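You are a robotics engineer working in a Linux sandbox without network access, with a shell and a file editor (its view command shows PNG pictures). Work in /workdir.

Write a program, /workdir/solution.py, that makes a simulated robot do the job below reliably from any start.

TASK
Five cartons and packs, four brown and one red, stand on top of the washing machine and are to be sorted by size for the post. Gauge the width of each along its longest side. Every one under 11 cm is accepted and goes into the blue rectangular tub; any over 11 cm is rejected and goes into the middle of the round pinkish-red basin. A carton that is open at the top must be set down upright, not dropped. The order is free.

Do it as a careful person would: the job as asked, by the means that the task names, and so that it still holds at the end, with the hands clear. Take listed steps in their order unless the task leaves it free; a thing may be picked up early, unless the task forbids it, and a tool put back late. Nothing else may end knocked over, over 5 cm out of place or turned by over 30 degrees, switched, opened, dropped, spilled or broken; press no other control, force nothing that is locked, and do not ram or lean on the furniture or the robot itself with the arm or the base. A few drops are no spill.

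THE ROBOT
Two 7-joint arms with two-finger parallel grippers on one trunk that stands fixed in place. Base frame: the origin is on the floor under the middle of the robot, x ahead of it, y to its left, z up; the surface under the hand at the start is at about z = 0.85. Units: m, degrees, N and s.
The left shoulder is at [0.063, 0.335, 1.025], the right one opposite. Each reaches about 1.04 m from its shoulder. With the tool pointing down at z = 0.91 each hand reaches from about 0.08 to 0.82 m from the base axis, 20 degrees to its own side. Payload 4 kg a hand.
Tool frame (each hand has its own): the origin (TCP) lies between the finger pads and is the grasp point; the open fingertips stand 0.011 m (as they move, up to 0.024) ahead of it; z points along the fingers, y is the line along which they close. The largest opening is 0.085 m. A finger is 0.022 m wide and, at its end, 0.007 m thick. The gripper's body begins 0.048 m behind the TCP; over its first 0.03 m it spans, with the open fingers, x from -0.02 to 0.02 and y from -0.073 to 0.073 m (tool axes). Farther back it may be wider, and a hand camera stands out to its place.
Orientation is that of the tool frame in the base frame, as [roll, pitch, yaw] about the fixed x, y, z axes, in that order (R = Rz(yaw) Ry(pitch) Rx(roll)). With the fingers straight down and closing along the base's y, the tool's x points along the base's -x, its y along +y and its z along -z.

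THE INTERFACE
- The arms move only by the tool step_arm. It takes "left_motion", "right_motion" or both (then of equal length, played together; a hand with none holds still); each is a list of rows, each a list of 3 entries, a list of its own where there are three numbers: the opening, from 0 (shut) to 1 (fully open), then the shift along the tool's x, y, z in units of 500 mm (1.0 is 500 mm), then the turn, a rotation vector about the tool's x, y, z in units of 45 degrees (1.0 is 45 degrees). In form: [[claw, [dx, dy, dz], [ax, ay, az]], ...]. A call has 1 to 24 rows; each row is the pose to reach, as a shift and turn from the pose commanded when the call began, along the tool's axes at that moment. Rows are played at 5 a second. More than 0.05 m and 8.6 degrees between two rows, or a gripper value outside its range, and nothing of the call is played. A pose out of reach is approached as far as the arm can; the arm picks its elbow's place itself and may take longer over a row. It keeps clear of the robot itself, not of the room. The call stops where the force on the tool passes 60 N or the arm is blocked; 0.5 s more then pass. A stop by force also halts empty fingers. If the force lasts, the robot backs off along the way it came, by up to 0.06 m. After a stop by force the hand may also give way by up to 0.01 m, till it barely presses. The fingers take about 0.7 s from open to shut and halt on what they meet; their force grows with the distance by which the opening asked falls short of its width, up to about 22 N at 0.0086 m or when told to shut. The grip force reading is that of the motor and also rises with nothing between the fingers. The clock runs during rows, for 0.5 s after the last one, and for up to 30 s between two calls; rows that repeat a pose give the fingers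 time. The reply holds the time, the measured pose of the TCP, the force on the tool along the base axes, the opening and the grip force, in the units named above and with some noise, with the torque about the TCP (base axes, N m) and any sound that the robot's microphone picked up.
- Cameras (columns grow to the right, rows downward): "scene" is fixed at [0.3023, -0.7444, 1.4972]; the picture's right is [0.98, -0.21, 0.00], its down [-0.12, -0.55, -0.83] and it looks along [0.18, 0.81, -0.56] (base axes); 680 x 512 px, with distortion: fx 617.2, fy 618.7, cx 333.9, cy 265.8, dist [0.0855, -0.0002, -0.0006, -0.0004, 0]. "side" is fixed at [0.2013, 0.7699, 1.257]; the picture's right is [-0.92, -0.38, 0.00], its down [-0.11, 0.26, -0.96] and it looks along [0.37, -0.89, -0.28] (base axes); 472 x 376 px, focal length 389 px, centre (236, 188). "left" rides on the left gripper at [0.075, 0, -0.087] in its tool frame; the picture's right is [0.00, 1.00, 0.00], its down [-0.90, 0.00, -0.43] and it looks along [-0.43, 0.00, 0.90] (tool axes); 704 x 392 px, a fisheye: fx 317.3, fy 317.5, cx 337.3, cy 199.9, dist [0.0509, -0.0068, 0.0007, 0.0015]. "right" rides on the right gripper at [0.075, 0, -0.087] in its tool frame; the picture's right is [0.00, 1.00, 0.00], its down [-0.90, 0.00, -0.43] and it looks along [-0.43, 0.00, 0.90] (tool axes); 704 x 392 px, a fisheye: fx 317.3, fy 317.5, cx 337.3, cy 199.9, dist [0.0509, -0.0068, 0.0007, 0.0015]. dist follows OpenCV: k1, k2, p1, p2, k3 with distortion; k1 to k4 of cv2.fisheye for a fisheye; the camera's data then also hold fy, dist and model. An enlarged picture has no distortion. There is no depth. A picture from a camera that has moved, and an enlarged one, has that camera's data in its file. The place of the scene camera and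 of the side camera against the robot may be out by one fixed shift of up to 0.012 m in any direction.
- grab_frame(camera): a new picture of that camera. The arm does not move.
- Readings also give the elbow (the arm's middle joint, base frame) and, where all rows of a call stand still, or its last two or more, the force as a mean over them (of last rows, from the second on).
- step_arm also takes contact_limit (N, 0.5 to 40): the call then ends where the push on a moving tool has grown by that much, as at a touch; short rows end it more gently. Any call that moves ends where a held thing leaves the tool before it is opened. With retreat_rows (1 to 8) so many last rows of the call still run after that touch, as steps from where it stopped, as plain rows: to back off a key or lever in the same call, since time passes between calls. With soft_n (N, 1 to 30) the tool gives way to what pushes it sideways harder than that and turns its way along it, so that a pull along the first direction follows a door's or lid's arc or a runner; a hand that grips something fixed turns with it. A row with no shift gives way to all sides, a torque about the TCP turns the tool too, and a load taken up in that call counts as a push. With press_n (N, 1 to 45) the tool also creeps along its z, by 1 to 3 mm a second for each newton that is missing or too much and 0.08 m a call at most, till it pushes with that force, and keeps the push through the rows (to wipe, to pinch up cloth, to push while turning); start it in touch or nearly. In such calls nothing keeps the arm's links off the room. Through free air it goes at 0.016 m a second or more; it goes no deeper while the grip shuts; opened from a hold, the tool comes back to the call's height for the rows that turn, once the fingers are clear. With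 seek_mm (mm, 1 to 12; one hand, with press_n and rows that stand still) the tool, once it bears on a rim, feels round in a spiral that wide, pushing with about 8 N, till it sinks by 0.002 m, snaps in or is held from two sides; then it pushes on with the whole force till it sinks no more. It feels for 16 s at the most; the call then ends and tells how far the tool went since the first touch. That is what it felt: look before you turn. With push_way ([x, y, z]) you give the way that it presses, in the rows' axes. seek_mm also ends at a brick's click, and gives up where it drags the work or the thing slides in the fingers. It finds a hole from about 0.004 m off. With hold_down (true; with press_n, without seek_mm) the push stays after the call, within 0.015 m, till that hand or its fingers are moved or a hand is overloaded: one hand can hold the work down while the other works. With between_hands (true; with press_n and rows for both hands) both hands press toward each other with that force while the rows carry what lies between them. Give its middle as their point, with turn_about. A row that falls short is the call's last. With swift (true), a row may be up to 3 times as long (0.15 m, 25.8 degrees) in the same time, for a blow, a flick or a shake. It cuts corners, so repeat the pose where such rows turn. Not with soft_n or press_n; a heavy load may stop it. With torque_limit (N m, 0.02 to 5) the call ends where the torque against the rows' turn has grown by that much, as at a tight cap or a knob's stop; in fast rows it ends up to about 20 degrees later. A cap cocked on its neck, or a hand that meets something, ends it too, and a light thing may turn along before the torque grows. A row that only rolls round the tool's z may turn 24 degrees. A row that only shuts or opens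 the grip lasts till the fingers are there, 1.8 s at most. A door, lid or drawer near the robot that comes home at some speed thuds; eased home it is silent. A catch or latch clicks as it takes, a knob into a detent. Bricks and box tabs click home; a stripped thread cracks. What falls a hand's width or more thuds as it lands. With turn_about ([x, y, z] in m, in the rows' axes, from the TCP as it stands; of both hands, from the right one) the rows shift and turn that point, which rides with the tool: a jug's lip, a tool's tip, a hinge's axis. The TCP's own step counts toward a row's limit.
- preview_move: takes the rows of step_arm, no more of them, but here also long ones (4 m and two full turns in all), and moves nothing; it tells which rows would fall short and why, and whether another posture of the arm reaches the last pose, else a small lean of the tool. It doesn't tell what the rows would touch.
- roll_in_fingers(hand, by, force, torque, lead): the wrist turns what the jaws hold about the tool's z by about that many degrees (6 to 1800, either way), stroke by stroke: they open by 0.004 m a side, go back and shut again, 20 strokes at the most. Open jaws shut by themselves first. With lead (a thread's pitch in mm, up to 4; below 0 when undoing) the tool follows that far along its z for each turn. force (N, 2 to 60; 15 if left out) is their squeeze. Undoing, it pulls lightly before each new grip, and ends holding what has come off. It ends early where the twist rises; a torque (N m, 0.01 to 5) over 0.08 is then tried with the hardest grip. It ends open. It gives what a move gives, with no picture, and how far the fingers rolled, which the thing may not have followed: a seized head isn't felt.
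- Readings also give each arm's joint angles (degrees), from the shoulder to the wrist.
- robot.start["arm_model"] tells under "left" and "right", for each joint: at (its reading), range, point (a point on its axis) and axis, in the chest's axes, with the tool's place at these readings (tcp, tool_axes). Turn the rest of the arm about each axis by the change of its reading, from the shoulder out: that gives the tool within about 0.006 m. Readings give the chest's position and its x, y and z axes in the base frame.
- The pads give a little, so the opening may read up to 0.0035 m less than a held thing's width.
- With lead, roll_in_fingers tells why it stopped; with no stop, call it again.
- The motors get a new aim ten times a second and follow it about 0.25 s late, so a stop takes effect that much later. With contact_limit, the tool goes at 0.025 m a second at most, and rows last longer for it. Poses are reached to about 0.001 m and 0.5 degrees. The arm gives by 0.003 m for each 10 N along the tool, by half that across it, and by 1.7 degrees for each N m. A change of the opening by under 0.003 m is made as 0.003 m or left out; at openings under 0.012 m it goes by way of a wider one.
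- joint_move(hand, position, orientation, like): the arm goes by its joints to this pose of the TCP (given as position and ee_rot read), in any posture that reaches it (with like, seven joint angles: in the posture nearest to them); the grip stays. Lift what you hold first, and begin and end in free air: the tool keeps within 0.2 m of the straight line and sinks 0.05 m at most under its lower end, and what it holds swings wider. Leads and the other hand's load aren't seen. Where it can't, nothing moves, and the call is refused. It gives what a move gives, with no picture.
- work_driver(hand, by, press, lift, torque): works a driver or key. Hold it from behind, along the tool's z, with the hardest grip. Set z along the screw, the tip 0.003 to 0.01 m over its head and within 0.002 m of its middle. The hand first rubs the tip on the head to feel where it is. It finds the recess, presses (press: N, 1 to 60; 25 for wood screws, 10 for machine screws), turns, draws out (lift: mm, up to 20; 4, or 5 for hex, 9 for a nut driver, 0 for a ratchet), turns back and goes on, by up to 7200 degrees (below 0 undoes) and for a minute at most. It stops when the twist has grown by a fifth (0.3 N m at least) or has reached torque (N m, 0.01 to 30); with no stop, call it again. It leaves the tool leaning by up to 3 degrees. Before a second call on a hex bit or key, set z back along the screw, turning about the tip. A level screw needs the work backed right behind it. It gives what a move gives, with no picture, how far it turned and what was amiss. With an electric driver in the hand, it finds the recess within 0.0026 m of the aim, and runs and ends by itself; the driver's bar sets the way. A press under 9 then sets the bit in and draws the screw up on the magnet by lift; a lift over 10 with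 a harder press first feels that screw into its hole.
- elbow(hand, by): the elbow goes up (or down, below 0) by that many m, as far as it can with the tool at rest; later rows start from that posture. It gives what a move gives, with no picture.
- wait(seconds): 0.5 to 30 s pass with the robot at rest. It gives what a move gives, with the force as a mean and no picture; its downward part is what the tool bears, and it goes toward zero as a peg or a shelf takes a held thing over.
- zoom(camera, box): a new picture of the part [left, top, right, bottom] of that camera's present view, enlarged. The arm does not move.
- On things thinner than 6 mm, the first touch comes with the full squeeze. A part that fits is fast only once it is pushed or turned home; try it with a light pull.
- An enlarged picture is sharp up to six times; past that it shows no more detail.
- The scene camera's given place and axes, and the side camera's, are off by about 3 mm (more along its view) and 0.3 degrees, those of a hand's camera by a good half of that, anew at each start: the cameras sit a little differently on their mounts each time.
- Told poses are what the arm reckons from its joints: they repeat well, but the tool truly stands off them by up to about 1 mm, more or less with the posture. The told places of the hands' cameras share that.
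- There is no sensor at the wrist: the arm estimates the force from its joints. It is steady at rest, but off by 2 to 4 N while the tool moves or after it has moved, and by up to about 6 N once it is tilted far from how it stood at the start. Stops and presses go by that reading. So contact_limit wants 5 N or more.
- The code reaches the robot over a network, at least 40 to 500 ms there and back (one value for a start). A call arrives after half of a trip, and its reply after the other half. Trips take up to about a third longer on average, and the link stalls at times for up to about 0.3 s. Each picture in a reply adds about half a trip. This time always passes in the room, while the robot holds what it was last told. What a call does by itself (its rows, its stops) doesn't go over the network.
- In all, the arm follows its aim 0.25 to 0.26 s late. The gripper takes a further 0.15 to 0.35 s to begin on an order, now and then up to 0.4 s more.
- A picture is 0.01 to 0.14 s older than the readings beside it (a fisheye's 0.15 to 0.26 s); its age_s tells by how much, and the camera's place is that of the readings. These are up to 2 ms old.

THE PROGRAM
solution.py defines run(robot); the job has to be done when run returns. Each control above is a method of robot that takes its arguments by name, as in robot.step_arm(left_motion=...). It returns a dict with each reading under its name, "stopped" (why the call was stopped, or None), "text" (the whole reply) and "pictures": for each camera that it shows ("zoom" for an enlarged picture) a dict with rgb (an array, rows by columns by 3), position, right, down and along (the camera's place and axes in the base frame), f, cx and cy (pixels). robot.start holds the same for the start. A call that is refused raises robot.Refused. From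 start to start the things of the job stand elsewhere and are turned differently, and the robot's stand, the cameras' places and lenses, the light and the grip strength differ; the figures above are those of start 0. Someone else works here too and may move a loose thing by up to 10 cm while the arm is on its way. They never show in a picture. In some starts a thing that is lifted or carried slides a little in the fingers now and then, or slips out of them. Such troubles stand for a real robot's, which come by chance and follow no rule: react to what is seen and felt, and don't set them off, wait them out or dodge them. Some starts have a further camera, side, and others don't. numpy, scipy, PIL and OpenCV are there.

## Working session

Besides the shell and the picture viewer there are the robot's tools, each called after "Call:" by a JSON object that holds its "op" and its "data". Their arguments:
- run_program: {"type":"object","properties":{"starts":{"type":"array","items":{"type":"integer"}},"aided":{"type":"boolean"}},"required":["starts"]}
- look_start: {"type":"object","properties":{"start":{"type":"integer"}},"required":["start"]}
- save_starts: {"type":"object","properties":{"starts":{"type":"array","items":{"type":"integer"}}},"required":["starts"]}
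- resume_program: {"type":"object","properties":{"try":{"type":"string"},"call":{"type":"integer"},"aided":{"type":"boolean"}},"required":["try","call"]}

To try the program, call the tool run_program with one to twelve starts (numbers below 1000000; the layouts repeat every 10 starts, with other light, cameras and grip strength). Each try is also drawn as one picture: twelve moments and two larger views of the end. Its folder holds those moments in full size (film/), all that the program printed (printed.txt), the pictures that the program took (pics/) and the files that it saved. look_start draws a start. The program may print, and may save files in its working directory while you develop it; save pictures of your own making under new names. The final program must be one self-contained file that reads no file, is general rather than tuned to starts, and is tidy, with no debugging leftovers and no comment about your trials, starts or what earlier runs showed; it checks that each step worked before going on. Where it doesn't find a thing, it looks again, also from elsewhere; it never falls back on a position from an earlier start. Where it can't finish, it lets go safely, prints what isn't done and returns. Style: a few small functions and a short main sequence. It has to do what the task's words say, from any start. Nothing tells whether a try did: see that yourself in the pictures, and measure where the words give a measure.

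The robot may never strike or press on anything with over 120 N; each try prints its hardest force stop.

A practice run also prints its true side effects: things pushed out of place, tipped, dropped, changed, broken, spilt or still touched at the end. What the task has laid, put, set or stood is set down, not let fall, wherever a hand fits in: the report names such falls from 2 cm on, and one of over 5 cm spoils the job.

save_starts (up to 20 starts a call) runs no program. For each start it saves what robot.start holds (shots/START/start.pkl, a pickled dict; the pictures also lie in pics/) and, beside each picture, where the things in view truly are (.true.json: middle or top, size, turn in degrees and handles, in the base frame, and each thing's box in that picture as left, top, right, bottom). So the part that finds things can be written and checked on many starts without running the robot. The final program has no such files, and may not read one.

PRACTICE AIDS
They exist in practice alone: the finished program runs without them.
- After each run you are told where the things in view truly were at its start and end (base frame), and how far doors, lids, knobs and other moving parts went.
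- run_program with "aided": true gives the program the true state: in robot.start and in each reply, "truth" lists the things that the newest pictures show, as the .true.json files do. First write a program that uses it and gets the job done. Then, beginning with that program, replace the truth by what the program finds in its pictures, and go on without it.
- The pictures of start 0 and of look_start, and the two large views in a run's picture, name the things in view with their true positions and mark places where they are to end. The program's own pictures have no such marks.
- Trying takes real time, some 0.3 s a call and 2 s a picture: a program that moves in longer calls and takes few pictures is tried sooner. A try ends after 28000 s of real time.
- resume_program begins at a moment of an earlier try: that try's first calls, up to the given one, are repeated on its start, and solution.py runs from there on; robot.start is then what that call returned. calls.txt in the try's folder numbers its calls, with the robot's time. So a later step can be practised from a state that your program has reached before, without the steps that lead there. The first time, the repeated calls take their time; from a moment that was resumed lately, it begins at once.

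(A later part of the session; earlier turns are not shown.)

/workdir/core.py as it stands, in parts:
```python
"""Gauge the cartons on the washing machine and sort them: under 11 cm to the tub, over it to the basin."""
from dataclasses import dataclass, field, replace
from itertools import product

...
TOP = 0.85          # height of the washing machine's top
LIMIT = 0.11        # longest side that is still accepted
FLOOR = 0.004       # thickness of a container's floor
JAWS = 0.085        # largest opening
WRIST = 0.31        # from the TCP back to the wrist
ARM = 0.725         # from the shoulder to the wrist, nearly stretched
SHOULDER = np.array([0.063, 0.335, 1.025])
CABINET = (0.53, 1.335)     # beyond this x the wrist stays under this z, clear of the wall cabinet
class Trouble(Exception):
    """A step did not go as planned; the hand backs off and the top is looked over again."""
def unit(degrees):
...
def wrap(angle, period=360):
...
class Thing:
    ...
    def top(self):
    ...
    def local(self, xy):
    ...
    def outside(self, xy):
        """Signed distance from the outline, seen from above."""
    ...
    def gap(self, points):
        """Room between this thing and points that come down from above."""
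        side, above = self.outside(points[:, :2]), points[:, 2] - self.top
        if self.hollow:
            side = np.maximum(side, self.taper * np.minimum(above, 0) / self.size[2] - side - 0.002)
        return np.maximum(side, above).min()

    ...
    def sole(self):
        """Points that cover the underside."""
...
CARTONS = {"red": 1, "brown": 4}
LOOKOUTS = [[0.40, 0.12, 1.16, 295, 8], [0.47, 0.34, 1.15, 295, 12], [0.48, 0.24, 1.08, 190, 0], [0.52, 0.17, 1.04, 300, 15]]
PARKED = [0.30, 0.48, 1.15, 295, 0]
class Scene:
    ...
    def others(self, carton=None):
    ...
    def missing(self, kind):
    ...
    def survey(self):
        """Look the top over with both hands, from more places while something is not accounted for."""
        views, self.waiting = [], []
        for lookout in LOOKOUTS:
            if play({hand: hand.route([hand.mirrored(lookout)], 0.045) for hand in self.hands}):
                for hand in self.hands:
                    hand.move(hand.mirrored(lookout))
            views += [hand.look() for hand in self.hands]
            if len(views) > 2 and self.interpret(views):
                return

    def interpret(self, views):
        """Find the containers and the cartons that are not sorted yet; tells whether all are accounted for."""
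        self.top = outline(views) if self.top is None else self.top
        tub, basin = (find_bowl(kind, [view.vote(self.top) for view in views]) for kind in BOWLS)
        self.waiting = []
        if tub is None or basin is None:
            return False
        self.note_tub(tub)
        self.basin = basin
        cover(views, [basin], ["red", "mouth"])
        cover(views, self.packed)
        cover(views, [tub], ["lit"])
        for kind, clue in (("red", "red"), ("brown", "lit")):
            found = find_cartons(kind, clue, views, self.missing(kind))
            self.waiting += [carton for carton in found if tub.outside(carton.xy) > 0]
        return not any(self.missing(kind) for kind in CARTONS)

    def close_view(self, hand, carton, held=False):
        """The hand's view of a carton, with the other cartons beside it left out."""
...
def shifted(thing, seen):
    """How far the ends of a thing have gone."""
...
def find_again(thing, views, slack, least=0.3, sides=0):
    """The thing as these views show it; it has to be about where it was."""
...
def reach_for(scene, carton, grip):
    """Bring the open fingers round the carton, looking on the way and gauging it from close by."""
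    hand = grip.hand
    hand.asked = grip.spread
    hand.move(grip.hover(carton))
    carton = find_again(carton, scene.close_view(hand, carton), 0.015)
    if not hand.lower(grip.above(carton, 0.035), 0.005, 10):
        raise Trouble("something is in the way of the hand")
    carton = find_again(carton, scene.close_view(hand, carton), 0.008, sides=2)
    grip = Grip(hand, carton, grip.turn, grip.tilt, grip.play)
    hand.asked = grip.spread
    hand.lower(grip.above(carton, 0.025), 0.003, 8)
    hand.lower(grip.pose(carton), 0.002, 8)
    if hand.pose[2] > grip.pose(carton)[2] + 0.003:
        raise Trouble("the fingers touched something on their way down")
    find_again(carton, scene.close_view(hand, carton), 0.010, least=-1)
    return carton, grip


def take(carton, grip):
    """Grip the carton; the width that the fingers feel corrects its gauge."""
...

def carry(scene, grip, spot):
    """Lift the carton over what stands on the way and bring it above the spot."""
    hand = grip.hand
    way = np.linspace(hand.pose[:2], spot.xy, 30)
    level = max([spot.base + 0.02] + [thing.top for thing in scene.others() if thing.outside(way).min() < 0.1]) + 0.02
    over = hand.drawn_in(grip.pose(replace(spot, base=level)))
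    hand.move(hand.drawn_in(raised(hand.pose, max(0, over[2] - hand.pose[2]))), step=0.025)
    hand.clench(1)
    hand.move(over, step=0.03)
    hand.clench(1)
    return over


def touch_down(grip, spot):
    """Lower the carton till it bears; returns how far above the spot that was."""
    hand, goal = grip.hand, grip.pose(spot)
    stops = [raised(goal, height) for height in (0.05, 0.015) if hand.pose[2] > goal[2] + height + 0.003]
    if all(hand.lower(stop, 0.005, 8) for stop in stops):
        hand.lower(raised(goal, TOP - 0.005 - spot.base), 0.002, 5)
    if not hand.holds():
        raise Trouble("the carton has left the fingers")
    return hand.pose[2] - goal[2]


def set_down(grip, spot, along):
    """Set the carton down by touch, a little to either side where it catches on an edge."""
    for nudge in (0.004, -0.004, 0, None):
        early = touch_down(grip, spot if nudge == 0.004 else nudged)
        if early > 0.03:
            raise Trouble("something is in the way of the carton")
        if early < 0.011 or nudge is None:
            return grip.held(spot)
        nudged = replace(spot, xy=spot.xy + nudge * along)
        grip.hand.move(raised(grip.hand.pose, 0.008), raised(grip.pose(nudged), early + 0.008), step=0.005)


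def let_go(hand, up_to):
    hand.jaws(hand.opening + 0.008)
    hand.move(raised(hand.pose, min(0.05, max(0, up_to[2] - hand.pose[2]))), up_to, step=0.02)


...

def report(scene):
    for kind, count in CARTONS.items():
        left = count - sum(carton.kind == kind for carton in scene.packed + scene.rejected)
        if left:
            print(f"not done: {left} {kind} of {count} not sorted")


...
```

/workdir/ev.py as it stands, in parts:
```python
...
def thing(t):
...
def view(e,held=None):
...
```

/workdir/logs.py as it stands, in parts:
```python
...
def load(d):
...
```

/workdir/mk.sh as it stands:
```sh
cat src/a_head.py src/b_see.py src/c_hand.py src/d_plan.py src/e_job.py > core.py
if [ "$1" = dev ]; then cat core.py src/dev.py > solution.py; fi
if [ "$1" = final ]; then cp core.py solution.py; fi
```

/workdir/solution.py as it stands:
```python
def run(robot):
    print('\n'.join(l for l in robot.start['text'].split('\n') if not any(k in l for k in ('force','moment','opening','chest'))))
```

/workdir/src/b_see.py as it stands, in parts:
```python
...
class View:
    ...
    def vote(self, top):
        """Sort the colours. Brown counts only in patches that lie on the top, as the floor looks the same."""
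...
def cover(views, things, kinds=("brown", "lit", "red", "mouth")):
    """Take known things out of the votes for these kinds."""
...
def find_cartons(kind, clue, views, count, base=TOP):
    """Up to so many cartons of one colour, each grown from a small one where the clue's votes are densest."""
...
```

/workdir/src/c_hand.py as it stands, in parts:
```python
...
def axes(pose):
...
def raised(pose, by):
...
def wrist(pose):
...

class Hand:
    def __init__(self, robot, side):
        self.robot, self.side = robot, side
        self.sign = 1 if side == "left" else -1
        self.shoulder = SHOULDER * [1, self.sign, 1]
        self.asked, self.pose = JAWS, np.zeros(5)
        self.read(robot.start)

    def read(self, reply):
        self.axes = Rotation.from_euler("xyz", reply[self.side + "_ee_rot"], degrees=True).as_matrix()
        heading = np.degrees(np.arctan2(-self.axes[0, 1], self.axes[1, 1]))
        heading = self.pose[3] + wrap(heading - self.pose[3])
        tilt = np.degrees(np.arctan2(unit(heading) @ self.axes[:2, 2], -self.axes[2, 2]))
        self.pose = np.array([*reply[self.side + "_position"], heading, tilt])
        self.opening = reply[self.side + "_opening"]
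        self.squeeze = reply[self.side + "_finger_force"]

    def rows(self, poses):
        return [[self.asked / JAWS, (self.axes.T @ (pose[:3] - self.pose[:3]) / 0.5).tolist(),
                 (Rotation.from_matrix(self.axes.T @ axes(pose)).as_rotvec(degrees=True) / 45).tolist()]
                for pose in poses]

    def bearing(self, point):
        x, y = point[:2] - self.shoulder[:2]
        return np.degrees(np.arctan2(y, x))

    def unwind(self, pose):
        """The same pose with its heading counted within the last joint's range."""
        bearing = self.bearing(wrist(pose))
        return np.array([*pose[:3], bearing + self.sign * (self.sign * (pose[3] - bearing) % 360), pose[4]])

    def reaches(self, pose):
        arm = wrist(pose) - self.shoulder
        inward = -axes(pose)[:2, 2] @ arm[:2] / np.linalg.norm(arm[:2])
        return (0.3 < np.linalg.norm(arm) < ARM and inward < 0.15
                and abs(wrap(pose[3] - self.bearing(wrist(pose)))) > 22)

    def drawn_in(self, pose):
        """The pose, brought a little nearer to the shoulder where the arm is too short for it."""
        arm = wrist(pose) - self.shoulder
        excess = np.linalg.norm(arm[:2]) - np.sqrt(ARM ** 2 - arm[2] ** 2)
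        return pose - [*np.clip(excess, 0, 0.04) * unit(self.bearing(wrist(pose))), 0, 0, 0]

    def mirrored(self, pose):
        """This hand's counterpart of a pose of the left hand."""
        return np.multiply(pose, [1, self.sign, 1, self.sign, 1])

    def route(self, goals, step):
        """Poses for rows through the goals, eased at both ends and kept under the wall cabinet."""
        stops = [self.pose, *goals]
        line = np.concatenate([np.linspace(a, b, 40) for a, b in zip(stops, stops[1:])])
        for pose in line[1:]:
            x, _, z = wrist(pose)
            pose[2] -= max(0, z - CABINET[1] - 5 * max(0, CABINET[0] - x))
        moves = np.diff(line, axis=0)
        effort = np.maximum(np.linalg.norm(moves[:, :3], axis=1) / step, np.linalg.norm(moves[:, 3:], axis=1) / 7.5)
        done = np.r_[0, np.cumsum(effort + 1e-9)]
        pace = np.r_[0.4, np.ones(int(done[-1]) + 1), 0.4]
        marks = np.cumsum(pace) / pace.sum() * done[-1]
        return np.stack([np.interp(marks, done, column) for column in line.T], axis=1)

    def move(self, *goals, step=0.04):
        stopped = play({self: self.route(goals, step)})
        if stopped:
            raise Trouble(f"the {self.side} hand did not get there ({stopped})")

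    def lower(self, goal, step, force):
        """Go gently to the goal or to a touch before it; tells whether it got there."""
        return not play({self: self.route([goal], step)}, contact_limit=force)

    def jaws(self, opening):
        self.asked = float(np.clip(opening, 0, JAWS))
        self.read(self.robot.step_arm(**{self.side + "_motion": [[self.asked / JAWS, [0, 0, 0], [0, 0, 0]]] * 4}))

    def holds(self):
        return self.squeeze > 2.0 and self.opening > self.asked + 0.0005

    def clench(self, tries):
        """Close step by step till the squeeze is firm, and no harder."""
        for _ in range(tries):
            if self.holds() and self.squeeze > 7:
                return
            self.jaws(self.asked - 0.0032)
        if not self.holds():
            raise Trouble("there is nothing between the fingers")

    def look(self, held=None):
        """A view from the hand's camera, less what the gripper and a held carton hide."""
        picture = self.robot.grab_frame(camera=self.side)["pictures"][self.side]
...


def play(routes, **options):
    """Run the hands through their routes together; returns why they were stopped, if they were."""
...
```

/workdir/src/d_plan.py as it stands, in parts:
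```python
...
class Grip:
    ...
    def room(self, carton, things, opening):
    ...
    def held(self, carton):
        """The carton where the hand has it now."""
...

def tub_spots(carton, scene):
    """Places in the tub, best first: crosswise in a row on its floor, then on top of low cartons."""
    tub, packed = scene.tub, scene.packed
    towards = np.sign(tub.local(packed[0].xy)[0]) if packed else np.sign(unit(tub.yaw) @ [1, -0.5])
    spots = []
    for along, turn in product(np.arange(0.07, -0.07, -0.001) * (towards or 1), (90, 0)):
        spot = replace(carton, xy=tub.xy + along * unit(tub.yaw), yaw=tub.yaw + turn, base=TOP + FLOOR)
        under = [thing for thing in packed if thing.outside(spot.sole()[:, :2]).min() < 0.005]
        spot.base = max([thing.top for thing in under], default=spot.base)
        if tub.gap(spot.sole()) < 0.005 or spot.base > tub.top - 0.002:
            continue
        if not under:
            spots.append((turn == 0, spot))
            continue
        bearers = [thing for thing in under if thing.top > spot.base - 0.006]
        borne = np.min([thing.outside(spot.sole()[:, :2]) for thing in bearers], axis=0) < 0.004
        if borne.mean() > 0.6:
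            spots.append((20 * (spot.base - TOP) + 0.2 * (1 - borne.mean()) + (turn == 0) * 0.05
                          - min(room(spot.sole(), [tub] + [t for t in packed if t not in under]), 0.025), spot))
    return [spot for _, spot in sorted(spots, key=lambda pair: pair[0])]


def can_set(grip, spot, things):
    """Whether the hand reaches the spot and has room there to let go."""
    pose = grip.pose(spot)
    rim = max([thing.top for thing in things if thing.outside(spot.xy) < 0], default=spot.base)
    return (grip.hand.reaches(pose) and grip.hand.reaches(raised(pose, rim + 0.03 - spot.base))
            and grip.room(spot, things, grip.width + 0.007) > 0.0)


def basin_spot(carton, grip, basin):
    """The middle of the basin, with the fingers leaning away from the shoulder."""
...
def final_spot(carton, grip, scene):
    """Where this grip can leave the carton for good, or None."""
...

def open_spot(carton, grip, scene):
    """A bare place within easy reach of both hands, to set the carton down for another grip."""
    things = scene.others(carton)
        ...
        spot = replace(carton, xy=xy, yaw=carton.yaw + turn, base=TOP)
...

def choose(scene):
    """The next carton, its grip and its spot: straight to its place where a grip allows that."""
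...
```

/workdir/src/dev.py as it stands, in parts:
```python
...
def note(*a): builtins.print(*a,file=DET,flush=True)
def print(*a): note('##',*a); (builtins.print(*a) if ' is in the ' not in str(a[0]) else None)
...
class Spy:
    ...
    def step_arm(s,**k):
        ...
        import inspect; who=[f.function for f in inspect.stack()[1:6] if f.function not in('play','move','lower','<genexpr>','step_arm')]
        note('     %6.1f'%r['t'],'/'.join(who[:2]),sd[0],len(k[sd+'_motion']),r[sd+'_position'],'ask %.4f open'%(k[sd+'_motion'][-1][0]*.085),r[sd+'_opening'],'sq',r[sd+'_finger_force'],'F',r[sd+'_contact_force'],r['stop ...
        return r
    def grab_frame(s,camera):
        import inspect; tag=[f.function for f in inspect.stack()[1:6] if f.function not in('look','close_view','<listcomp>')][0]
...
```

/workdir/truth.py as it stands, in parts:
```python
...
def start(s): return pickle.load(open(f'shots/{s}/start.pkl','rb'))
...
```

View /workdir/my/a.png

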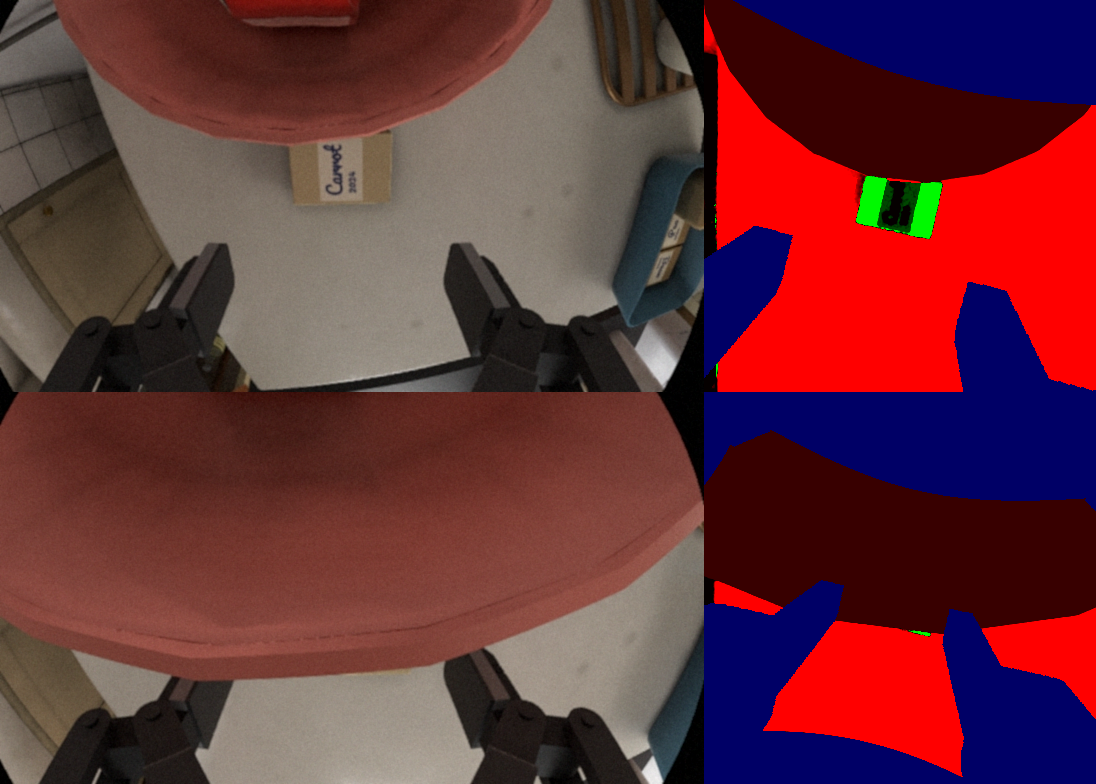

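```bash
cd /workdir && python - <<'E'
import re
def sub(f,a,b,n=1):
    s=open(f).read(); assert s.count(a)>=1,(f,a); open(f,'w').write(s.replace(a,b) if n==0 else s.replace(a,b,n))
A,B,C,D,E='src/a_head.py','src/b_see.py','src/c_hand.py','src/d_plan.py','src/e_job.py'
sub(A,'import dataclass, field, replace','import dataclass, replace')
sub(A,'''ARM = 0.725         # from the shoulder to the wrist, nearly stretched
''','''UPPER, FORE = 0.421, 0.314  # upper arm and forearm
''')
sub(A,'''        """Room between this thing and points that come down from above."""
        side, above = self.outside(points[:, :2]), points[:, 2] - self.top
        if self.hollow:
''','''        """Room between this thing and points that come down from above, beside it or into it."""
        side, above = self.outside(points[:, :2]), points[:, 2] - self.top
        if self.hollow and side[np.argmin(above)] < 0:
''')
s=open(C).read()
i,j=s.index('class Hand:'),s.index('    def jaws(self')
s=s[:i]+'''class Hand:
    def __init__(self, robot, side):
        self.robot, self.side = robot, side
        self.sign = 1 if side == "left" else -1
        self.shoulder = SHOULDER * [1, self.sign, 1]
        self.asked = JAWS
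        self.read(robot.start)

    def read(self, reply):
        position = reply[self.side + "_position"]
        self.axes = Rotation.from_euler("xyz", reply[self.side + "_ee_rot"], degrees=True).as_matrix()
        wound = self.bearing(position) + self.sign * (180 - reply[self.side + "_joint angles"][6])
        heading = wound + wrap(np.degrees(np.arctan2(-self.axes[0, 1], self.axes[1, 1])) - wound)
        tilt = np.degrees(np.arctan2(unit(heading) @ self.axes[:2, 2], -self.axes[2, 2]))
        self.pose = np.array([*position, heading, tilt])
        self.opening = reply[self.side + "_opening"]
        self.squeeze = reply[self.side + "_finger_force"]

    def bearing(self, point):
        x, y = point[:2] - self.shoulder[:2]
        return np.degrees(np.arctan2(y, x))

    def mirrored(self, pose):
        """This hand's counterpart of a pose of the left hand."""
        return np.multiply(pose, [1, self.sign, 1, self.sign, 1])

    def unwind(self, pose):
        """The same pose with its heading counted within the last joint's range."""
        bearing = self.bearing(wrist(pose))
        return np.array([*pose[:3], bearing + self.sign * (self.sign * (pose[3] - bearing) % 360), pose[4]])

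    def posture(self, pose):
        """Rough joint angles for a pose, with the elbow up."""
        arm, bearing = wrist(pose) - self.shoulder, self.bearing(wrist(pose))
        bend = np.arccos(np.clip((arm @ arm - UPPER ** 2 - FORE ** 2) / (2 * UPPER * FORE), -1, 1))
        lean = np.arccos(arm[2] / np.linalg.norm(arm)) - np.arctan2(np.sin(bend), UPPER / FORE + np.cos(bend))
        flex = np.arccos(np.r_[np.sin(lean + bend) * unit(bearing), np.cos(lean + bend)] @ axes(pose)[:, 2])
        return np.r_[-self.sign * bearing, np.degrees([lean, 0, bend, 0, flex]), 180 - self.sign * (pose[3] - bearing)]

    def reaches(self, pose, roll_limit=158):
        bend, _, flex, roll = self.posture(pose)[3:]
        return 19 < bend < 135 and flex < 111 and abs(roll) < roll_limit

    def feasible(self, pose):
        """The pose, kept under the wall cabinet and drawn towards the shoulder till the arm reaches it."""
        x, _, z = wrist(pose)
        pose = raised(pose, -max(0, z - CABINET[1] - 5 * max(0, CABINET[0] - x)))
        outward = np.r_[unit(self.bearing(wrist(pose))), 0, 0, 0]
        nearer = (pose - by * outward for by in np.arange(0, 0.2, 0.003))
        return next((near for near in nearer if self.reaches(near, np.inf)), pose)

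    def route(self, goals, step):
        """Poses for rows through the goals, eased at both ends."""
        stops = [self.pose, *goals]
        line = np.concatenate([np.linspace(a, b, 30)[1:] for a, b in zip(stops, stops[1:])])
        line = np.array([self.pose, *map(self.feasible, line)])
        moves = np.diff(line, axis=0)
        effort = np.maximum(np.linalg.norm(moves[:, :3], axis=1) / step, np.linalg.norm(moves[:, 3:], axis=1) / 7.5)
        done = np.r_[0, np.cumsum(effort + 1e-9)]
        pace = np.r_[0.4, np.ones(int(done[-1]) + 1), 0.4]
        marks = np.cumsum(pace) / pace.sum() * done[-1]
        return np.stack([np.interp(marks, done, column) for column in line.T], axis=1)

    def rows(self, poses):
        return [[self.asked / JAWS, (self.axes.T @ (pose[:3] - self.pose[:3]) / 0.5).tolist(),
                 (Rotation.from_matrix(self.axes.T @ axes(pose)).as_rotvec(degrees=True) / 45).tolist()]
                for pose in poses]

    def move(self, *goals, step=0.04):
        stopped = play({self: self.route(goals, step)})
        if stopped:
            raise Trouble(f"the {self.side} hand did not get there ({stopped})")

    def lower(self, *goals, step, force):
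        """Go gently through the goals or to a touch on the way; tells whether it got there."""
        return not play({self: self.route(goals, step)}, contact_limit=force)

    def retire(self, station):
        """Take the empty hand to a station high on its own side, by its joints where rows fall short."""
        goal = self.mirrored(station)
        if play({self: self.route([goal], 0.045)}) == "out of reach":
            turn = Rotation.from_matrix(axes(goal)).as_euler("xyz", degrees=True)
            with suppress(self.robot.Refused):
                self.read(self.robot.joint_move(hand=self.side, position=goal[:3].tolist(), orientation=turn.tolist(),
                                                like=self.posture(goal).tolist()))

'''+s[j:]
open(C,'w').write(s)
sub(A,'from dataclasses','from contextlib import suppress\nfrom dataclasses')

s=open(D).read()
i,j=s.index('def tub_spots'),s.index('def can_set')
s=s[:i]+'''def tub_spots(carton, scene):
    """Places in the tub, best first: crosswise in a close row on its floor, then on top of low cartons."""
    tub, packed = scene.tub, scene.packed
    towards = tub.local(packed[0].xy)[0] if packed else unit(tub.yaw) @ [1, -0.5]
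    spots = []
    for along, turn in product(np.arange(0.07, -0.07, -0.001) * np.copysign(1, towards), (90, 0)):
        spot = replace(carton, xy=tub.xy + along * unit(tub.yaw), yaw=tub.yaw + turn, base=TOP + FLOOR)
        under = [thing for thing in packed if thing.outside(spot.sole()[:, :2]).min() < 0.002]
        spot.base = max([thing.top for thing in under], default=spot.base)
        if tub.gap(spot.sole()) < 0.003 or spot.base > tub.top - 0.002:
            continue
        if not under:
            spots.append((turn == 0, spot))
            continue
        bearers = [thing for thing in under if thing.top > spot.base - 0.006]
        borne = np.mean(np.min([thing.outside(spot.sole()[:, :2]) for thing in bearers], axis=0) < 0.004)
        space = min(room(spot.sole(), [tub] + [thing for thing in packed if thing not in under]), 0.025)
        if borne > 0.6:
            spots.append((20 * (spot.base - TOP) + 0.2 * (1 - borne) + 0.05 * (turn == 0) - space, spot))
    return [spot for _, spot in sorted(spots, key=lambda pair: pair[0])]


def way_in(grip, spot, scene):
    """A place next to the spot where the carton can come down with more room past the edges round it."""
    taller = [thing for thing in scene.others() if thing.top > spot.base + 0.008]
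    shifts = sorted(np.linspace(-0.01, 0.01, 11), key=abs)
    return max((replace(spot, xy=spot.xy + shift * unit(scene.tub.yaw)) for shift in shifts),
               key=lambda way: min(room(way.sole(), taller), grip.room(way, taller, grip.width) + 0.007, 0.013))


'''+s[j:]
i,j=s.index('def open_spot'),s.index('def choose')
s=s[:i]+'''def open_spots(carton, grip, scene):
    """Bare places within easy reach of both hands, to set the carton down for another grip."""
    things = scene.others(carton)
    places = np.array(list(product(np.arange(0.44, 0.60, 0.02), np.arange(-0.10, 0.11, 0.02))))
    free = np.min([thing.outside(places) for thing in things] + [places[:, 0] - scene.top[0, 0] + 0.015], axis=0)
    free = np.minimum(free, 0.09) - 0.05 * np.linalg.norm(places - carton.xy, axis=1)
    for xy, turn in product(places[np.argsort(-free)[:20]], (0, 45, -45, 90, -90)):
        spot = replace(carton, xy=xy, yaw=carton.yaw + turn, base=TOP)
        if can_set(grip, spot, things) and room(spot.sole(), things) > 0.02:
            yield spot


def grip_cost(carton, grip, scene):
    """Low for tall cartons, upright fingers, room all round and a way that has not failed before."""
    pose, space = grip.pose(carton), grip.room(carton, scene.others(carton), grip.spread)
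    cost = 0.02 * abs(grip.tilt) + abs(pose[3] - grip.hand.pose[3]) / 1800 - 20 * grip.play
    cost += 800 * max(0, 0.008 - space) + 10 * max(0, 0.03 - space) - 8 * (carton.size[2] > 0.04)
    for failed in scene.failures:
        alike = np.abs(pose - failed) < [0.02, 0.02, 0.02, 20, 8]
        cost += alike[:3].all() + 2 * alike.all()
    if carton.size.max() > LIMIT:
        cost += 5 * (np.linalg.norm(scene.basin.xy - grip.hand.shoulder[:2]) - 0.9)
    return cost


'''+s[j:]
s=s.replace('open_spot(carton, grip, scene)\n        if spot is not','next(open_spots(carton, grip, scene), None)\n        if spot is not')
open(D,'w').write(s)

s=open(E).read()
s=s.replace('''                for hand in self.hands:
                    hand.move(hand.mirrored(lookout))
''','''                for hand in self.hands:
                    hand.retire(lookout)
''')
s=s.replace('''                return

    def interpret''','''                return
        if self.tub and self.basin:
            self.search_bowls(views)

    def interpret''')
s=s.replace('''            self.waiting += [carton for carton in found if tub.outside(carton.xy) > 0]
        return not any(self.missing(kind) for kind in CARTONS)
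''','''            self.waiting += [carton for carton in found if tub.outside(carton.xy) > 0 or carton.size.max() > LIMIT]
        return not any(self.missing(kind) for kind in CARTONS)

    def search_bowls(self, views):
        """Note the cartons that have slipped out of the fingers into their own container."""
        cover([view.vote(self.top) for view in views], self.waiting + self.packed)
        for kind, clue in (("red", "mouth"), ("brown", "brown")):
            for carton in find_cartons(kind, clue, views, self.missing(kind), TOP + FLOOR):
                self.file(carton)

    def file(self, carton):
        """Count the carton as sorted if it lies where its size sends it; tells whether it does."""
        if carton.size.max() > LIMIT:
            bowl, group, inside = self.basin, self.rejected, np.linalg.norm(carton.xy - self.basin.xy) < 0.03
        else:
            bowl, group, inside = self.tub, self.packed, self.tub.outside(carton.xy) < -0.015
        if inside:
            group.append(carton)
            print(f"a {carton.kind} carton of {100 * carton.size.max():.1f} cm is in the {bowl.kind}")
        return inside
''')
s=s.replace('hand.lower(grip.above(carton, 0.035), 0.005, 10)','hand.lower(grip.above(carton, 0.035), step=0.005, force=10)')
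s=s.replace('''    hand.lower(grip.above(carton, 0.025), 0.003, 8)
    hand.lower(grip.pose(carton), 0.002, 8)
''','''    hand.lower(grip.above(carton, 0.025), step=0.003, force=8)
    hand.lower(grip.pose(carton), step=0.002, force=8)
''')
i,j=s.index('def carry('),s.index('def report')
s=s[:i]+'''def carry(scene, grip, spot):
    """Lift the carton over what stands on the way and bring it above the spot."""
    hand = grip.hand
    way = hand.route([grip.pose(replace(spot, base=TOP + 0.1))], 0.02)[:, :2]
    level = max([spot.base + 0.02] + [thing.top for thing in scene.others() if thing.outside(way).min() < 0.1]) + 0.02
    over = grip.pose(replace(spot, base=level))
    for goal in (raised(hand.pose, max(0, over[2] - hand.pose[2])), over):
        hand.move(goal, step=0.028)
        hand.clench(1)


def touch_down(scene, grip, spot):
    """Lower the carton till it bears, and return it as it stands then."""
    hand, goal, way = grip.hand, grip.pose(spot), grip.pose(way_in(grip, spot, scene))
    stops = [raised(way, height) for height in (0.07, 0.035, 0.012) if way[2] + height < hand.pose[2]]
    if hand.lower(*stops or [hand.pose], step=0.005, force=8):
        hand.lower(raised(goal, 0.006), raised(goal, TOP - 0.005 - spot.base), step=0.002, force=5)
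    if not hand.holds():
        raise Trouble("the carton has left the fingers")
    return grip.held(spot)


def let_go(hand):
    """Open the fingers a little and rise clear of everything."""
    hand.jaws(hand.opening + 0.008)
    hand.move(raised(hand.pose, max(0, TOP + 0.13 - hand.pose[2])), step=0.02)


def deliver(scene, grip, spot):
    """Bring the held carton to its spot, and see that it lies there."""
    hand = grip.hand
    bowl = next((thing for thing in (scene.tub, scene.basin) if thing.outside(spot.xy) < 0), None)
    carry(scene, grip, spot)
    if bowl:
        find_again(bowl, scene.close_view(hand, grip.held(spot), held=True), 0.027)
    carton = touch_down(scene, grip, spot)
    if carton.base > spot.base + 0.025:
        raise Trouble("something is in the way of the carton")
    let_go(hand)
    seen = find_again(carton, scene.close_view(hand, carton), 0.025, least=0.15)
    if bowl and not scene.file(seen if shifted(carton, seen) > 0.012 else carton):
        raise Trouble(f"the carton did not come to lie well in the {bowl.kind}")


def put_back(scene, grip, carton):
    """Bring a carton that is still held down where it was taken, or else on another bare place."""
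    for spot in [carton, *islice(open_spots(carton, grip, scene), 0, 40, 15)]:
        with suppress(Trouble):
            carry(scene, grip, spot)
            if touch_down(scene, grip, spot).base < spot.base + 0.025:
                return
        if not grip.hand.holds():
            return
    grip.hand.lower(grip.pose(replace(grip.held(carton), base=TOP - 0.005)), step=0.003, force=6)


def transfer(scene, carton, grip, spot):
    hand = grip.hand
    scene.waiting.remove(carton)
    next(idle for idle in scene.hands if idle is not hand).retire(PARKED)
    carton, grip = reach_for(scene, carton, grip)
    carton = take(carton, grip)
    try:
        deliver(scene, grip, final_spot(carton, grip, scene) or replace(spot, size=carton.size))
    except Trouble:
        if hand.holds():
            put_back(scene, grip, carton)
        raise


def withdraw(hand):
    """Let go and go back to the hand's own side."""
    if hand.pose[2] < TOP + 0.125:
        with suppress(Trouble):
            let_go(hand)
    hand.asked = JAWS
    hand.retire(LOOKOUTS[0])


'''+s[j:]
open(E,'w').write(s)
sub(A,'import product','import islice, product')

f='src/dev.py'
sub(f,"'F',r[sd+'_contact_force'],r['stopped'] or ''","'F',r[sd+'_contact_force'],'J',np.round(r[sd+'_joint angles']).astype(int).tolist(),(r['stopped'] or '')[:70]")
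sub(f,"if 'sound' in l or 'hear' in l]","if 'sound' in l or 'hear' in l or 'out of reach' in l or 'thud' in l]")
sub(f,"    def grab_frame","    def joint_move(s,**k):\n        note('JOINT MOVE',k); r=s.r.joint_move(**k); note(r[k['hand']+'_joint angles'],r['stopped']); return r\n    def grab_frame")
E
sh mk.sh dev; python - <<'E'
import sys; sys.path.insert(0,'/workdir')
import os; os.chdir('/workdir')
from core import *
import pickle,types,time
r=types.SimpleNamespace(start=pickle.load(open('shots/0/start.pkl','rb')))
for sd in('left','right'):
    h=Hand(r,sd); print(h.pose,h.posture(h.pose).round())
    for l in LOOKOUTS+[PARKED]: print(h.posture(h.mirrored(l)).round(),h.feasible(h.mirrored(l)))
h=Hand(r,'left')
print(h.posture(np.array([0.5989, 0.0927, 0.9632,166.5,19.3])).round(),h.feasible(np.array([0.5989, 0.0927, 0.9632,166.5,19.3])))
t=time.time(); h.route([np.array([0.5989, 0.0927, 0.9632,166.5,19.3])],0.04); print(time.time()-t)
E
```

```text
[ 3.45900000e-01  1.48700000e-01  1.17690000e+00  1.00000000e-01
 -1.66639464e-30] [ 33.   4.   0.  79.   0.  98. 147.]
[  29.    7.    0.   79.    0.   88. -144.] [4.00e-01 1.20e-01 1.16e+00 2.95e+02 8.00e+00]
[  -9.   10.    0.   78.    0.   89. -106.] [  0.47   0.34   1.15 295.    12.  ]
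[ 13.  16.   0.  81.   0.  83. -23.] [  0.48   0.24   1.08 190.     0.  ]
[  13.   17.    0.   89.    0.   64. -133.] [5.20e-01 1.70e-01 1.04e+00 3.00e+02 1.50e+01]
[-31.  -5.   0.  92.   0.  93. -84.] [  0.3    0.48   1.15 295.     0.  ]
[ 0.3441 -0.1497  1.1711 -0.1    -0.1   ] [ 33.   3.   0.  80.   0.  97. 147.]
[  29.    7.    0.   79.    0.   88. -144.] [ 4.00e-01 -1.20e-01  1.16e+00 -2.95e+02  8.00e+00]
[  -9.   10.    0.   78.    0.   89. -106.] [   0.47   -0.34    1.15 -295.     12.  ]
[ 13.  16.   0.  81.   0.  83. -23.] [   0.48   -0.24    1.08 -190.      0.  ]
[  13.   17.    0.   89.    0.   64. -133.] [ 5.20e-01 -1.70e-01  1.04e+00 -3.00e+02  1.50e+01]
[-31.  -5.   0.  92.   0.  93. -84.] [   0.3    -0.48    1.15 -295.      0.  ]
[ 23.  64.   0.  17.   0. 118.  -9.] [5.82297770e-01 9.96545643e-02 9.63200000e-01 1.66500000e+02
 1.93000000e+01]
0.005539894104003906
```

```bash
cd /workdir && python - <<'E'
f='src/e_job.py'; s=open(f).read()
s=s.replace('''    stops = [raised(way, height) for height in (0.07, 0.035, 0.012) if way[2] + height < hand.pose[2]]
    if hand.lower(*stops or [hand.pose], step=0.005, force=8):
''','''    if hand.lower(raised(way, hand.pose[2] - way[2]), raised(way, 0.012), step=0.005, force=8):
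''')
s=s.replace('max(0, TOP + 0.13 - hand.pose[2])','max(0, TOP + 0.14 - hand.pose[2])').replace('< TOP + 0.125:','< TOP + 0.135:')
open(f,'w').write(s)
E
sh mk.sh dev
cat > chk.py <<'E'
import sys,glob,re
for d in sorted(sum([glob.glob(f'runs/{a}*') for a in sys.argv[1:]],[])):
    T=open(d+'/details.txt').read().split('\n')
    J=[list(map(int,m.group(1).split(','))) for l in T if (m:=re.search(r' J \[(.*?)\]',l))]
    ag=[(float(l.split()[-1]),l.split()[1]) for l in T if l.startswith('   look') and '/10 ' not in l]
    sh=[(float(m.group(1))/float(m.group(2)),l.split()[1]) for l in T if (m:=re.search(r'shift ([\d.]+)/(\d+)',l))]
    print(d[5:],'plans',sum(l.startswith('PLAN') for l in T),'|j3|',max(abs(j[2]) for j in J),'j4',min(j[3] for j in J),'j6',max(j[5] for j in J),'minagree',min(ag),'maxshift',['%.2f@%s'%x for x in sorted(sh)[-2:]],
      'tilt',max([int(m.group(1)) for l in T if 'truth' in l and (m:=re.search(r'tilt (\d+)',l))]),[l[3:60] for l in T if l.startswith('##') and ' is in the ' not in l.replace('is in the way','')],'JM'*any('JOINT' in l for l in T),[l[-80:] for l in T if 'thud' in l or 'out of reach' in l][:2])
E
```

```text
(no output)
```

Call:
{"op": "run_program", "data": {"starts": [26,38,27,39,22,25], "aided": true}}

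```text
start 26: the program ran to its end; ended at 417 s after 211 calls; force stops 0; side effects: none; picture: runs/012_start26/film.png
truly, at the start (base frame, m): tea box middle [0.578, -0.033, 0.889], turned -160.0 degrees; plastic basin middle [0.802, 0.065, 0.899], turned 179.0 degrees; bean seed box middle [0.506, 0.205, 0.86], turned -166.0 degrees; plastic tub middle [0.549, -0.23, 0.877], turned 83.0 degrees; pea seed box middle [0.595, 0.24, 0.86], turned 81.0 degrees; carrot seed box middle [0.59, 0.1, 0.86], turned -103.0 degrees; poppy seed parcel middle [0.484, 0.088, 0.884], turned 2.0 degrees; washing machine soap drawer middle [0.492, 0.158, 0.77], slid to 0.0 (shut 0.0, open 0.2); washing machine program dial middle [0.401, -0.023, 0.776], turned to -0.0 degrees (shut 0.0, open 315.0)
truly, at the end (base frame, m): tea box middle [0.806, 0.069, 0.905], turned 161.0 degrees; plastic basin middle [0.805, 0.068, 0.899], turned -180.0 degrees; bean seed box middle [0.556, -0.185, 0.864], turned -97.0 degrees; plastic tub middle [0.549, -0.23, 0.877], turned 83.0 degrees; pea seed box middle [0.549, -0.239, 0.864], turned 83.0 degrees; carrot seed box middle [0.552, -0.216, 0.884], turned 84.0 degrees; poppy seed parcel middle [0.543, -0.29, 0.888], turned -7.0 degrees; bottle cap middle [0.77, -0.388, 1.064], turned -20.0 degrees; small water bottle middle [0.77, -0.388, 0.964], turned -20.0 degrees; paper cup middle [0.74, -0.235, 0.898], turned -10.0 degrees; washing machine soap drawer middle [0.492, 0.158, 0.77], slid to 0.0 (shut 0.0, open 0.2); metal trivet middle [0.775, -0.215, 0.854], turned 4.0 degrees
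truly, parts that move: washing machine soap drawer slides from 0 (shut) to 200 (open) mm: 0 at the start, 0 to 0 on the way, 0 at the end; washing machine program dial turns from 0 (shut) to 315 (open) degrees: -0 at the start, -0 to -0 on the way, -0 at the end; washing machine power button slides from 0 (shut) to 2 (open) mm: -0 at the start, -0 to -0 on the way, -0 at the end; washing machine start button slides from 0 (shut) to 2 (open) mm: -0 at the start, -0 to -0 on the way, -0 at the end; washing machine door turns from 0 (shut) to 130 (open) degrees: 0 at the start, 0 to 0 on the way, 0 at the end
the tub is not where it was expected

start 38: the program ran to its end; ended at 281 s after 136 calls; force stops 0; side effects: none; picture: runs/012_start38/film.png
truly, at the start (base frame, m): tea box middle [0.493, -0.088, 0.889], turned -3.0 degrees; plastic basin middle [0.841, 0.127, 0.899], turned 86.0 degrees; bean seed box middle [0.477, 0.148, 0.86], turned -114.0 degrees; plastic tub middle [0.514, -0.234, 0.877], turned 177.0 degrees; pea seed box middle [0.576, 0.178, 0.86], turned 180.0 degrees; carrot seed box middle [0.641, 0.032, 0.86], turned 176.0 degrees; poppy seed parcel middle [0.526, 0.054, 0.884], turned 148.0 degrees; washing machine soap drawer middle [0.492, 0.158, 0.77], slid to 0.0 (shut 0.0, open 0.2); washing machine program dial middle [0.401, -0.023, 0.776], turned to -0.0 degrees (shut 0.0, open 315.0); washing machine power button middle [0.409, -0.178, 0.76], slid to -0.0 (shut 0.0, open 0.002)
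truly, at the end (base frame, m): tea box middle [0.839, 0.131, 0.905], turned -15.0 degrees; plastic basin middle [0.839, 0.13, 0.899], turned 86.0 degrees; bean seed box middle [0.521, -0.237, 0.864], turned 177.0 degrees; plastic tub middle [0.515, -0.234, 0.877], turned 177.0 degrees; pea seed box middle [0.467, -0.233, 0.864], turned 177.0 degrees; carrot seed box middle [0.521, -0.236, 0.884], turned 177.0 degrees; poppy seed parcel middle [0.574, -0.239, 0.888], turned 87.0 degrees; bottle cap middle [0.77, -0.388, 1.064], turned -20.0 degrees; small water bottle middle [0.77, -0.388, 0.964], turned -20.0 degrees; paper cup middle [0.74, -0.235, 0.898], turned -10.0 degrees; washing machine start button middle [0.409, -0.283, 0.76], slid to -0.0 (shut 0.0, open 0.002); washing machine soap drawer middle [0.492, 0.158, 0.77], slid to 0.0 (shut 0.0, open 0.2); washing machine power button middle [0.409, -0.178, 0.76], slid to -0.0 (shut 0.0, open 0.002); metal trivet middle [0.775, -0.215, 0.854], turned 4.0 degrees
truly, parts that move: washing machine soap drawer slides from 0 (shut) to 200 (open) mm: 0 at the start, 0 to 0 on the way, 0 at the end; washing machine program dial turns from 0 (shut) to 315 (open) degrees: -0 at the start, -0 to -0 on the way, -0 at the end; washing machine power button slides from 0 (shut) to 2 (open) mm: -0 at the start, -0 to -0 on the way, -0 at the end; washing machine start button slides from 0 (shut) to 2 (open) mm: -0 at the start, -0 to -0 on the way, -0 at the end

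start 27: the program ran to its end; ended at 380 s after 185 calls; force stops 0; side effects: none; picture: runs/012_start27/film.png
truly, at the start (base frame, m): tea box middle [0.54, -0.02, 0.889], turned 0.0 degrees; plastic basin middle [0.852, 0.201, 0.899], turned 94.0 degrees; bean seed box middle [0.534, 0.212, 0.86], turned 10.0 degrees; plastic tub middle [0.56, -0.162, 0.877], turned 9.0 degrees; pea seed box middle [0.625, 0.265, 0.86], turned 94.0 degrees; carrot seed box middle [0.717, -0.02, 0.86], turned -107.0 degrees; poppy seed parcel middle [0.501, 0.078, 0.884], turned -55.0 degrees; washing machine program dial middle [0.401, 0.027, 0.776], turned to -0.0 degrees (shut 0.0, open 315.0)
truly, at the end (base frame, m): tea box middle [0.859, 0.201, 0.905], turned -10.0 degrees; plastic basin middle [0.859, 0.202, 0.899], turned 94.0 degrees; bean seed box middle [0.571, -0.162, 0.864], turned 8.0 degrees; plastic tub middle [0.56, -0.162, 0.877], turned 9.0 degrees; pea seed box middle [0.519, -0.17, 0.864], turned 8.0 degrees; carrot seed box middle [0.512, -0.17, 0.884], turned -171.0 degrees; poppy seed parcel middle [0.622, -0.155, 0.888], turned -82.0 degrees; bottle cap middle [0.77, -0.338, 1.064], turned -20.0 degrees; small water bottle middle [0.77, -0.338, 0.964], turned -20.0 degrees; paper cup middle [0.74, -0.185, 0.898], turned -10.0 degrees; washing machine soap drawer middle [0.492, 0.208, 0.77], slid to 0.0 (shut 0.0, open 0.2)
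truly, parts that move: washing machine program dial turns from 0 (shut) to 315 (open) degrees: -0 at the start, -0 to -0 on the way, -0 at the end; washing machine soap drawer slides from 0 (shut) to 200 (open) mm: 0 at the start, 0 to 0 on the way, 0 at the end; washing machine start button slides from 0 (shut) to 2 (open) mm: -0 at the start, -0 to -0 on the way, -0 at the end
the tub is not where it was expected

start 39: the program ran to its end; ended at 296 s after 119 calls; force stops 0; side effects: blue tray tipped; blue tray was pushed out of place; blue tray is still touched; picture: runs/012_start39/film.png
truly, at the start (base frame, m): tea box middle [0.54, -0.07, 0.889], turned 0.0 degrees; plastic basin middle [0.879, 0.079, 0.899], turned -179.0 degrees; bean seed box middle [0.503, 0.229, 0.86], turned 30.0 degrees; plastic tub middle [0.57, -0.225, 0.877], turned -92.0 degrees; pea seed box middle [0.691, 0.249, 0.86], turned 101.0 degrees; carrot seed box middle [0.645, 0.05, 0.86], turned -157.0 degrees; poppy seed parcel middle [0.519, 0.03, 0.884], turned -63.0 degrees; washing machine power button middle [0.409, -0.178, 0.76], slid to -0.0 (shut 0.0, open 0.002); washing machine start button middle [0.409, -0.283, 0.76], slid to -0.0 (shut 0.0, open 0.002); washing machine program dial middle [0.401, -0.023, 0.776], turned to -0.0 degrees (shut 0.0, open 315.0); paper cup middle [0.74, -0.235, 0.898], turned -10.0 degrees; bottle cap middle [0.77, -0.388, 1.064], turned -20.0 degrees
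truly, at the end (base frame, m): tea box middle [0.876, 0.08, 0.905], turned -18.0 degrees; plastic basin middle [0.877, 0.08, 0.899], turned -179.0 degrees; bean seed box middle [0.503, 0.229, 0.86], turned 30.0 degrees; plastic tub middle [0.522, 0.166, 1.039], turned 120.0 degrees; pea seed box middle [0.523, 0.165, 1.021], turned -60.0 degrees; carrot seed box middle [0.645, 0.05, 0.86], turned -157.0 degrees; poppy seed parcel middle [0.497, 0.218, 0.998], turned -150.0 degrees; paper cup middle [0.74, -0.235, 0.898], turned -10.0 degrees; washing machine soap drawer middle [0.492, 0.158, 0.77], slid to 0.0 (shut 0.0, open 0.2); washing machine power button middle [0.409, -0.178, 0.76], slid to -0.0 (shut 0.0, open 0.002); metal trivet middle [0.775, -0.215, 0.854], turned 4.0 degrees; washing machine start button middle [0.409, -0.283, 0.76], slid to -0.0 (shut 0.0, open 0.002); washing machine program dial middle [0.401, -0.023, 0.776], turned to -0.0 degrees (shut 0.0, open 315.0); bottle cap middle [0.77, -0.388, 1.064], turned -20.0 degrees; small water bottle middle [0.77, -0.388, 0.964], turned -20.0 degrees; drinking glass middle [0.925, -0.28, 0.9], turned 0.0 degrees
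truly, parts that move: washing machine power button slides from 0 (shut) to 2 (open) mm: -0 at the start, -0 to -0 on the way, -0 at the end; washing machine start button slides from 0 (shut) to 2 (open) mm: -0 at the start, -0 to -0 on the way, -0 at the end; washing machine program dial turns from 0 (shut) to 315 (open) degrees: -0 at the start, -0 to -0 on the way, -0 at the end; washing machine soap drawer slides from 0 (shut) to 200 (open) mm: 0 at the start, 0 to 0 on the way, 0 at the end
the brown carton is not where it was expected
not done: 3 brown of 4 not sorted

start 22: the program ran to its end; ended at 330 s after 160 calls; force stops 0; side effects: none; picture: runs/012_start22/film.png
truly, at the start (base frame, m): tea box middle [0.517, -0.047, 0.889], turned -7.0 degrees; plastic basin middle [0.805, 0.12, 0.899], turned 0.0 degrees; bean seed box middle [0.513, 0.2, 0.86], turned -161.0 degrees; plastic tub middle [0.482, -0.209, 0.877], turned 171.0 degrees; pea seed box middle [0.628, 0.279, 0.86], turned 24.0 degrees; carrot seed box middle [0.639, 0.139, 0.86], turned -13.0 degrees; poppy seed parcel middle [0.538, 0.054, 0.884], turned -125.0 degrees; paper cup middle [0.69, -0.185, 0.898], turned -10.0 degrees; bottle cap middle [0.72, -0.338, 1.064], turned -20.0 degrees; small water bottle middle [0.72, -0.338, 0.964], turned -20.0 degrees; washing machine program dial middle [0.351, 0.027, 0.776], turned to -0.0 degrees (shut 0.0, open 315.0); metal trivet middle [0.725, -0.165, 0.854], turned 4.0 degrees; washing machine soap drawer middle [0.442, 0.208, 0.77], slid to 0.0 (shut 0.0, open 0.2)
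truly, at the end (base frame, m): tea box middle [0.806, 0.118, 0.905], turned -16.0 degrees; plastic basin middle [0.806, 0.119, 0.899], turned 0.0 degrees; bean seed box middle [0.492, -0.215, 0.864], turned 172.0 degrees; plastic tub middle [0.482, -0.211, 0.877], turned 172.0 degrees; pea seed box middle [0.438, -0.208, 0.864], turned -8.0 degrees; carrot seed box middle [0.433, -0.207, 0.884], turned -8.0 degrees; poppy seed parcel middle [0.543, -0.223, 0.888], turned -98.0 degrees; bottle cap middle [0.72, -0.338, 1.064], turned -20.0 degrees; small water bottle middle [0.72, -0.338, 0.964], turned -20.0 degrees; paper cup middle [0.69, -0.185, 0.898], turned -10.0 degrees; washing machine soap drawer middle [0.442, 0.208, 0.77], slid to 0.0 (shut 0.0, open 0.2); metal trivet middle [0.725, -0.165, 0.854], turned 4.0 degrees; standing mirror middle [0.846, -0.527, 1.084], turned -92.0 degrees
truly, parts that move: washing machine program dial turns from 0 (shut) to 315 (open) degrees: -0 at the start, -0 to -0 on the way, -0 at the end; washing machine soap drawer slides from 0 (shut) to 200 (open) mm: 0 at the start, 0 to 0 on the way, 0 at the end

start 25: the program ran to its end; ended at 369 s after 177 calls; force stops 0; side effects: none; picture: runs/012_start25/film.png
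truly, at the start (base frame, m): tea box middle [0.602, -0.097, 0.889], turned 95.0 degrees; plastic basin middle [0.803, -0.008, 0.899], turned -84.0 degrees; bean seed box middle [0.416, 0.101, 0.86], turned 82.0 degrees; plastic tub middle [0.471, -0.309, 0.877], turned 176.0 degrees; pea seed box middle [0.517, 0.194, 0.86], turned -87.0 degrees; carrot seed box middle [0.591, 0.056, 0.86], turned -171.0 degrees; poppy seed parcel middle [0.475, -0.031, 0.884], turned -141.0 degrees; washing machine soap drawer middle [0.442, 0.108, 0.77], slid to 0.0 (shut 0.0, open 0.2); washing machine program dial middle [0.351, -0.073, 0.776], turned to -0.0 degrees (shut 0.0, open 315.0)
truly, at the end (base frame, m): tea box middle [0.806, -0.012, 0.905], turned 23.0 degrees; plastic basin middle [0.805, -0.011, 0.899], turned -85.0 degrees; bean seed box middle [0.479, -0.313, 0.864], turned 176.0 degrees; plastic tub middle [0.472, -0.309, 0.877], turned 176.0 degrees; pea seed box middle [0.456, -0.312, 0.884], turned 176.0 degrees; carrot seed box middle [0.425, -0.309, 0.864], turned -5.0 degrees; poppy seed parcel middle [0.532, -0.317, 0.888], turned -94.0 degrees; bottle cap middle [0.72, -0.438, 1.064], turned -20.0 degrees; small water bottle middle [0.72, -0.438, 0.964], turned -20.0 degrees; paper cup middle [0.69, -0.285, 0.898], turned -10.0 degrees; metal trivet middle [0.725, -0.265, 0.854], turned 4.0 degrees; washing machine start button middle [0.359, -0.333, 0.76], slid to -0.0 (shut 0.0, open 0.002); washing machine power button middle [0.359, -0.228, 0.76], slid to -0.0 (shut 0.0, open 0.002); washing machine soap drawer middle [0.442, 0.108, 0.77], slid to 0.0 (shut 0.0, open 0.2)
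truly, parts that move: washing machine soap drawer slides from 0 (shut) to 200 (open) mm: 0 at the start, 0 to 0 on the way, 0 at the end; washing machine program dial turns from 0 (shut) to 315 (open) degrees: -0 at the start, -0 to -0 on the way, -0 at the end; washing machine power button slides from 0 (shut) to 2 (open) mm: -0 at the start, -0 to -0 on the way, -0 at the end; washing machine start button slides from 0 (shut) to 2 (open) mm: -0 at the start, -0 to -0 on the way, -0 at the end
the brown carton is not where it was expected
the tub is not where it was expected
```

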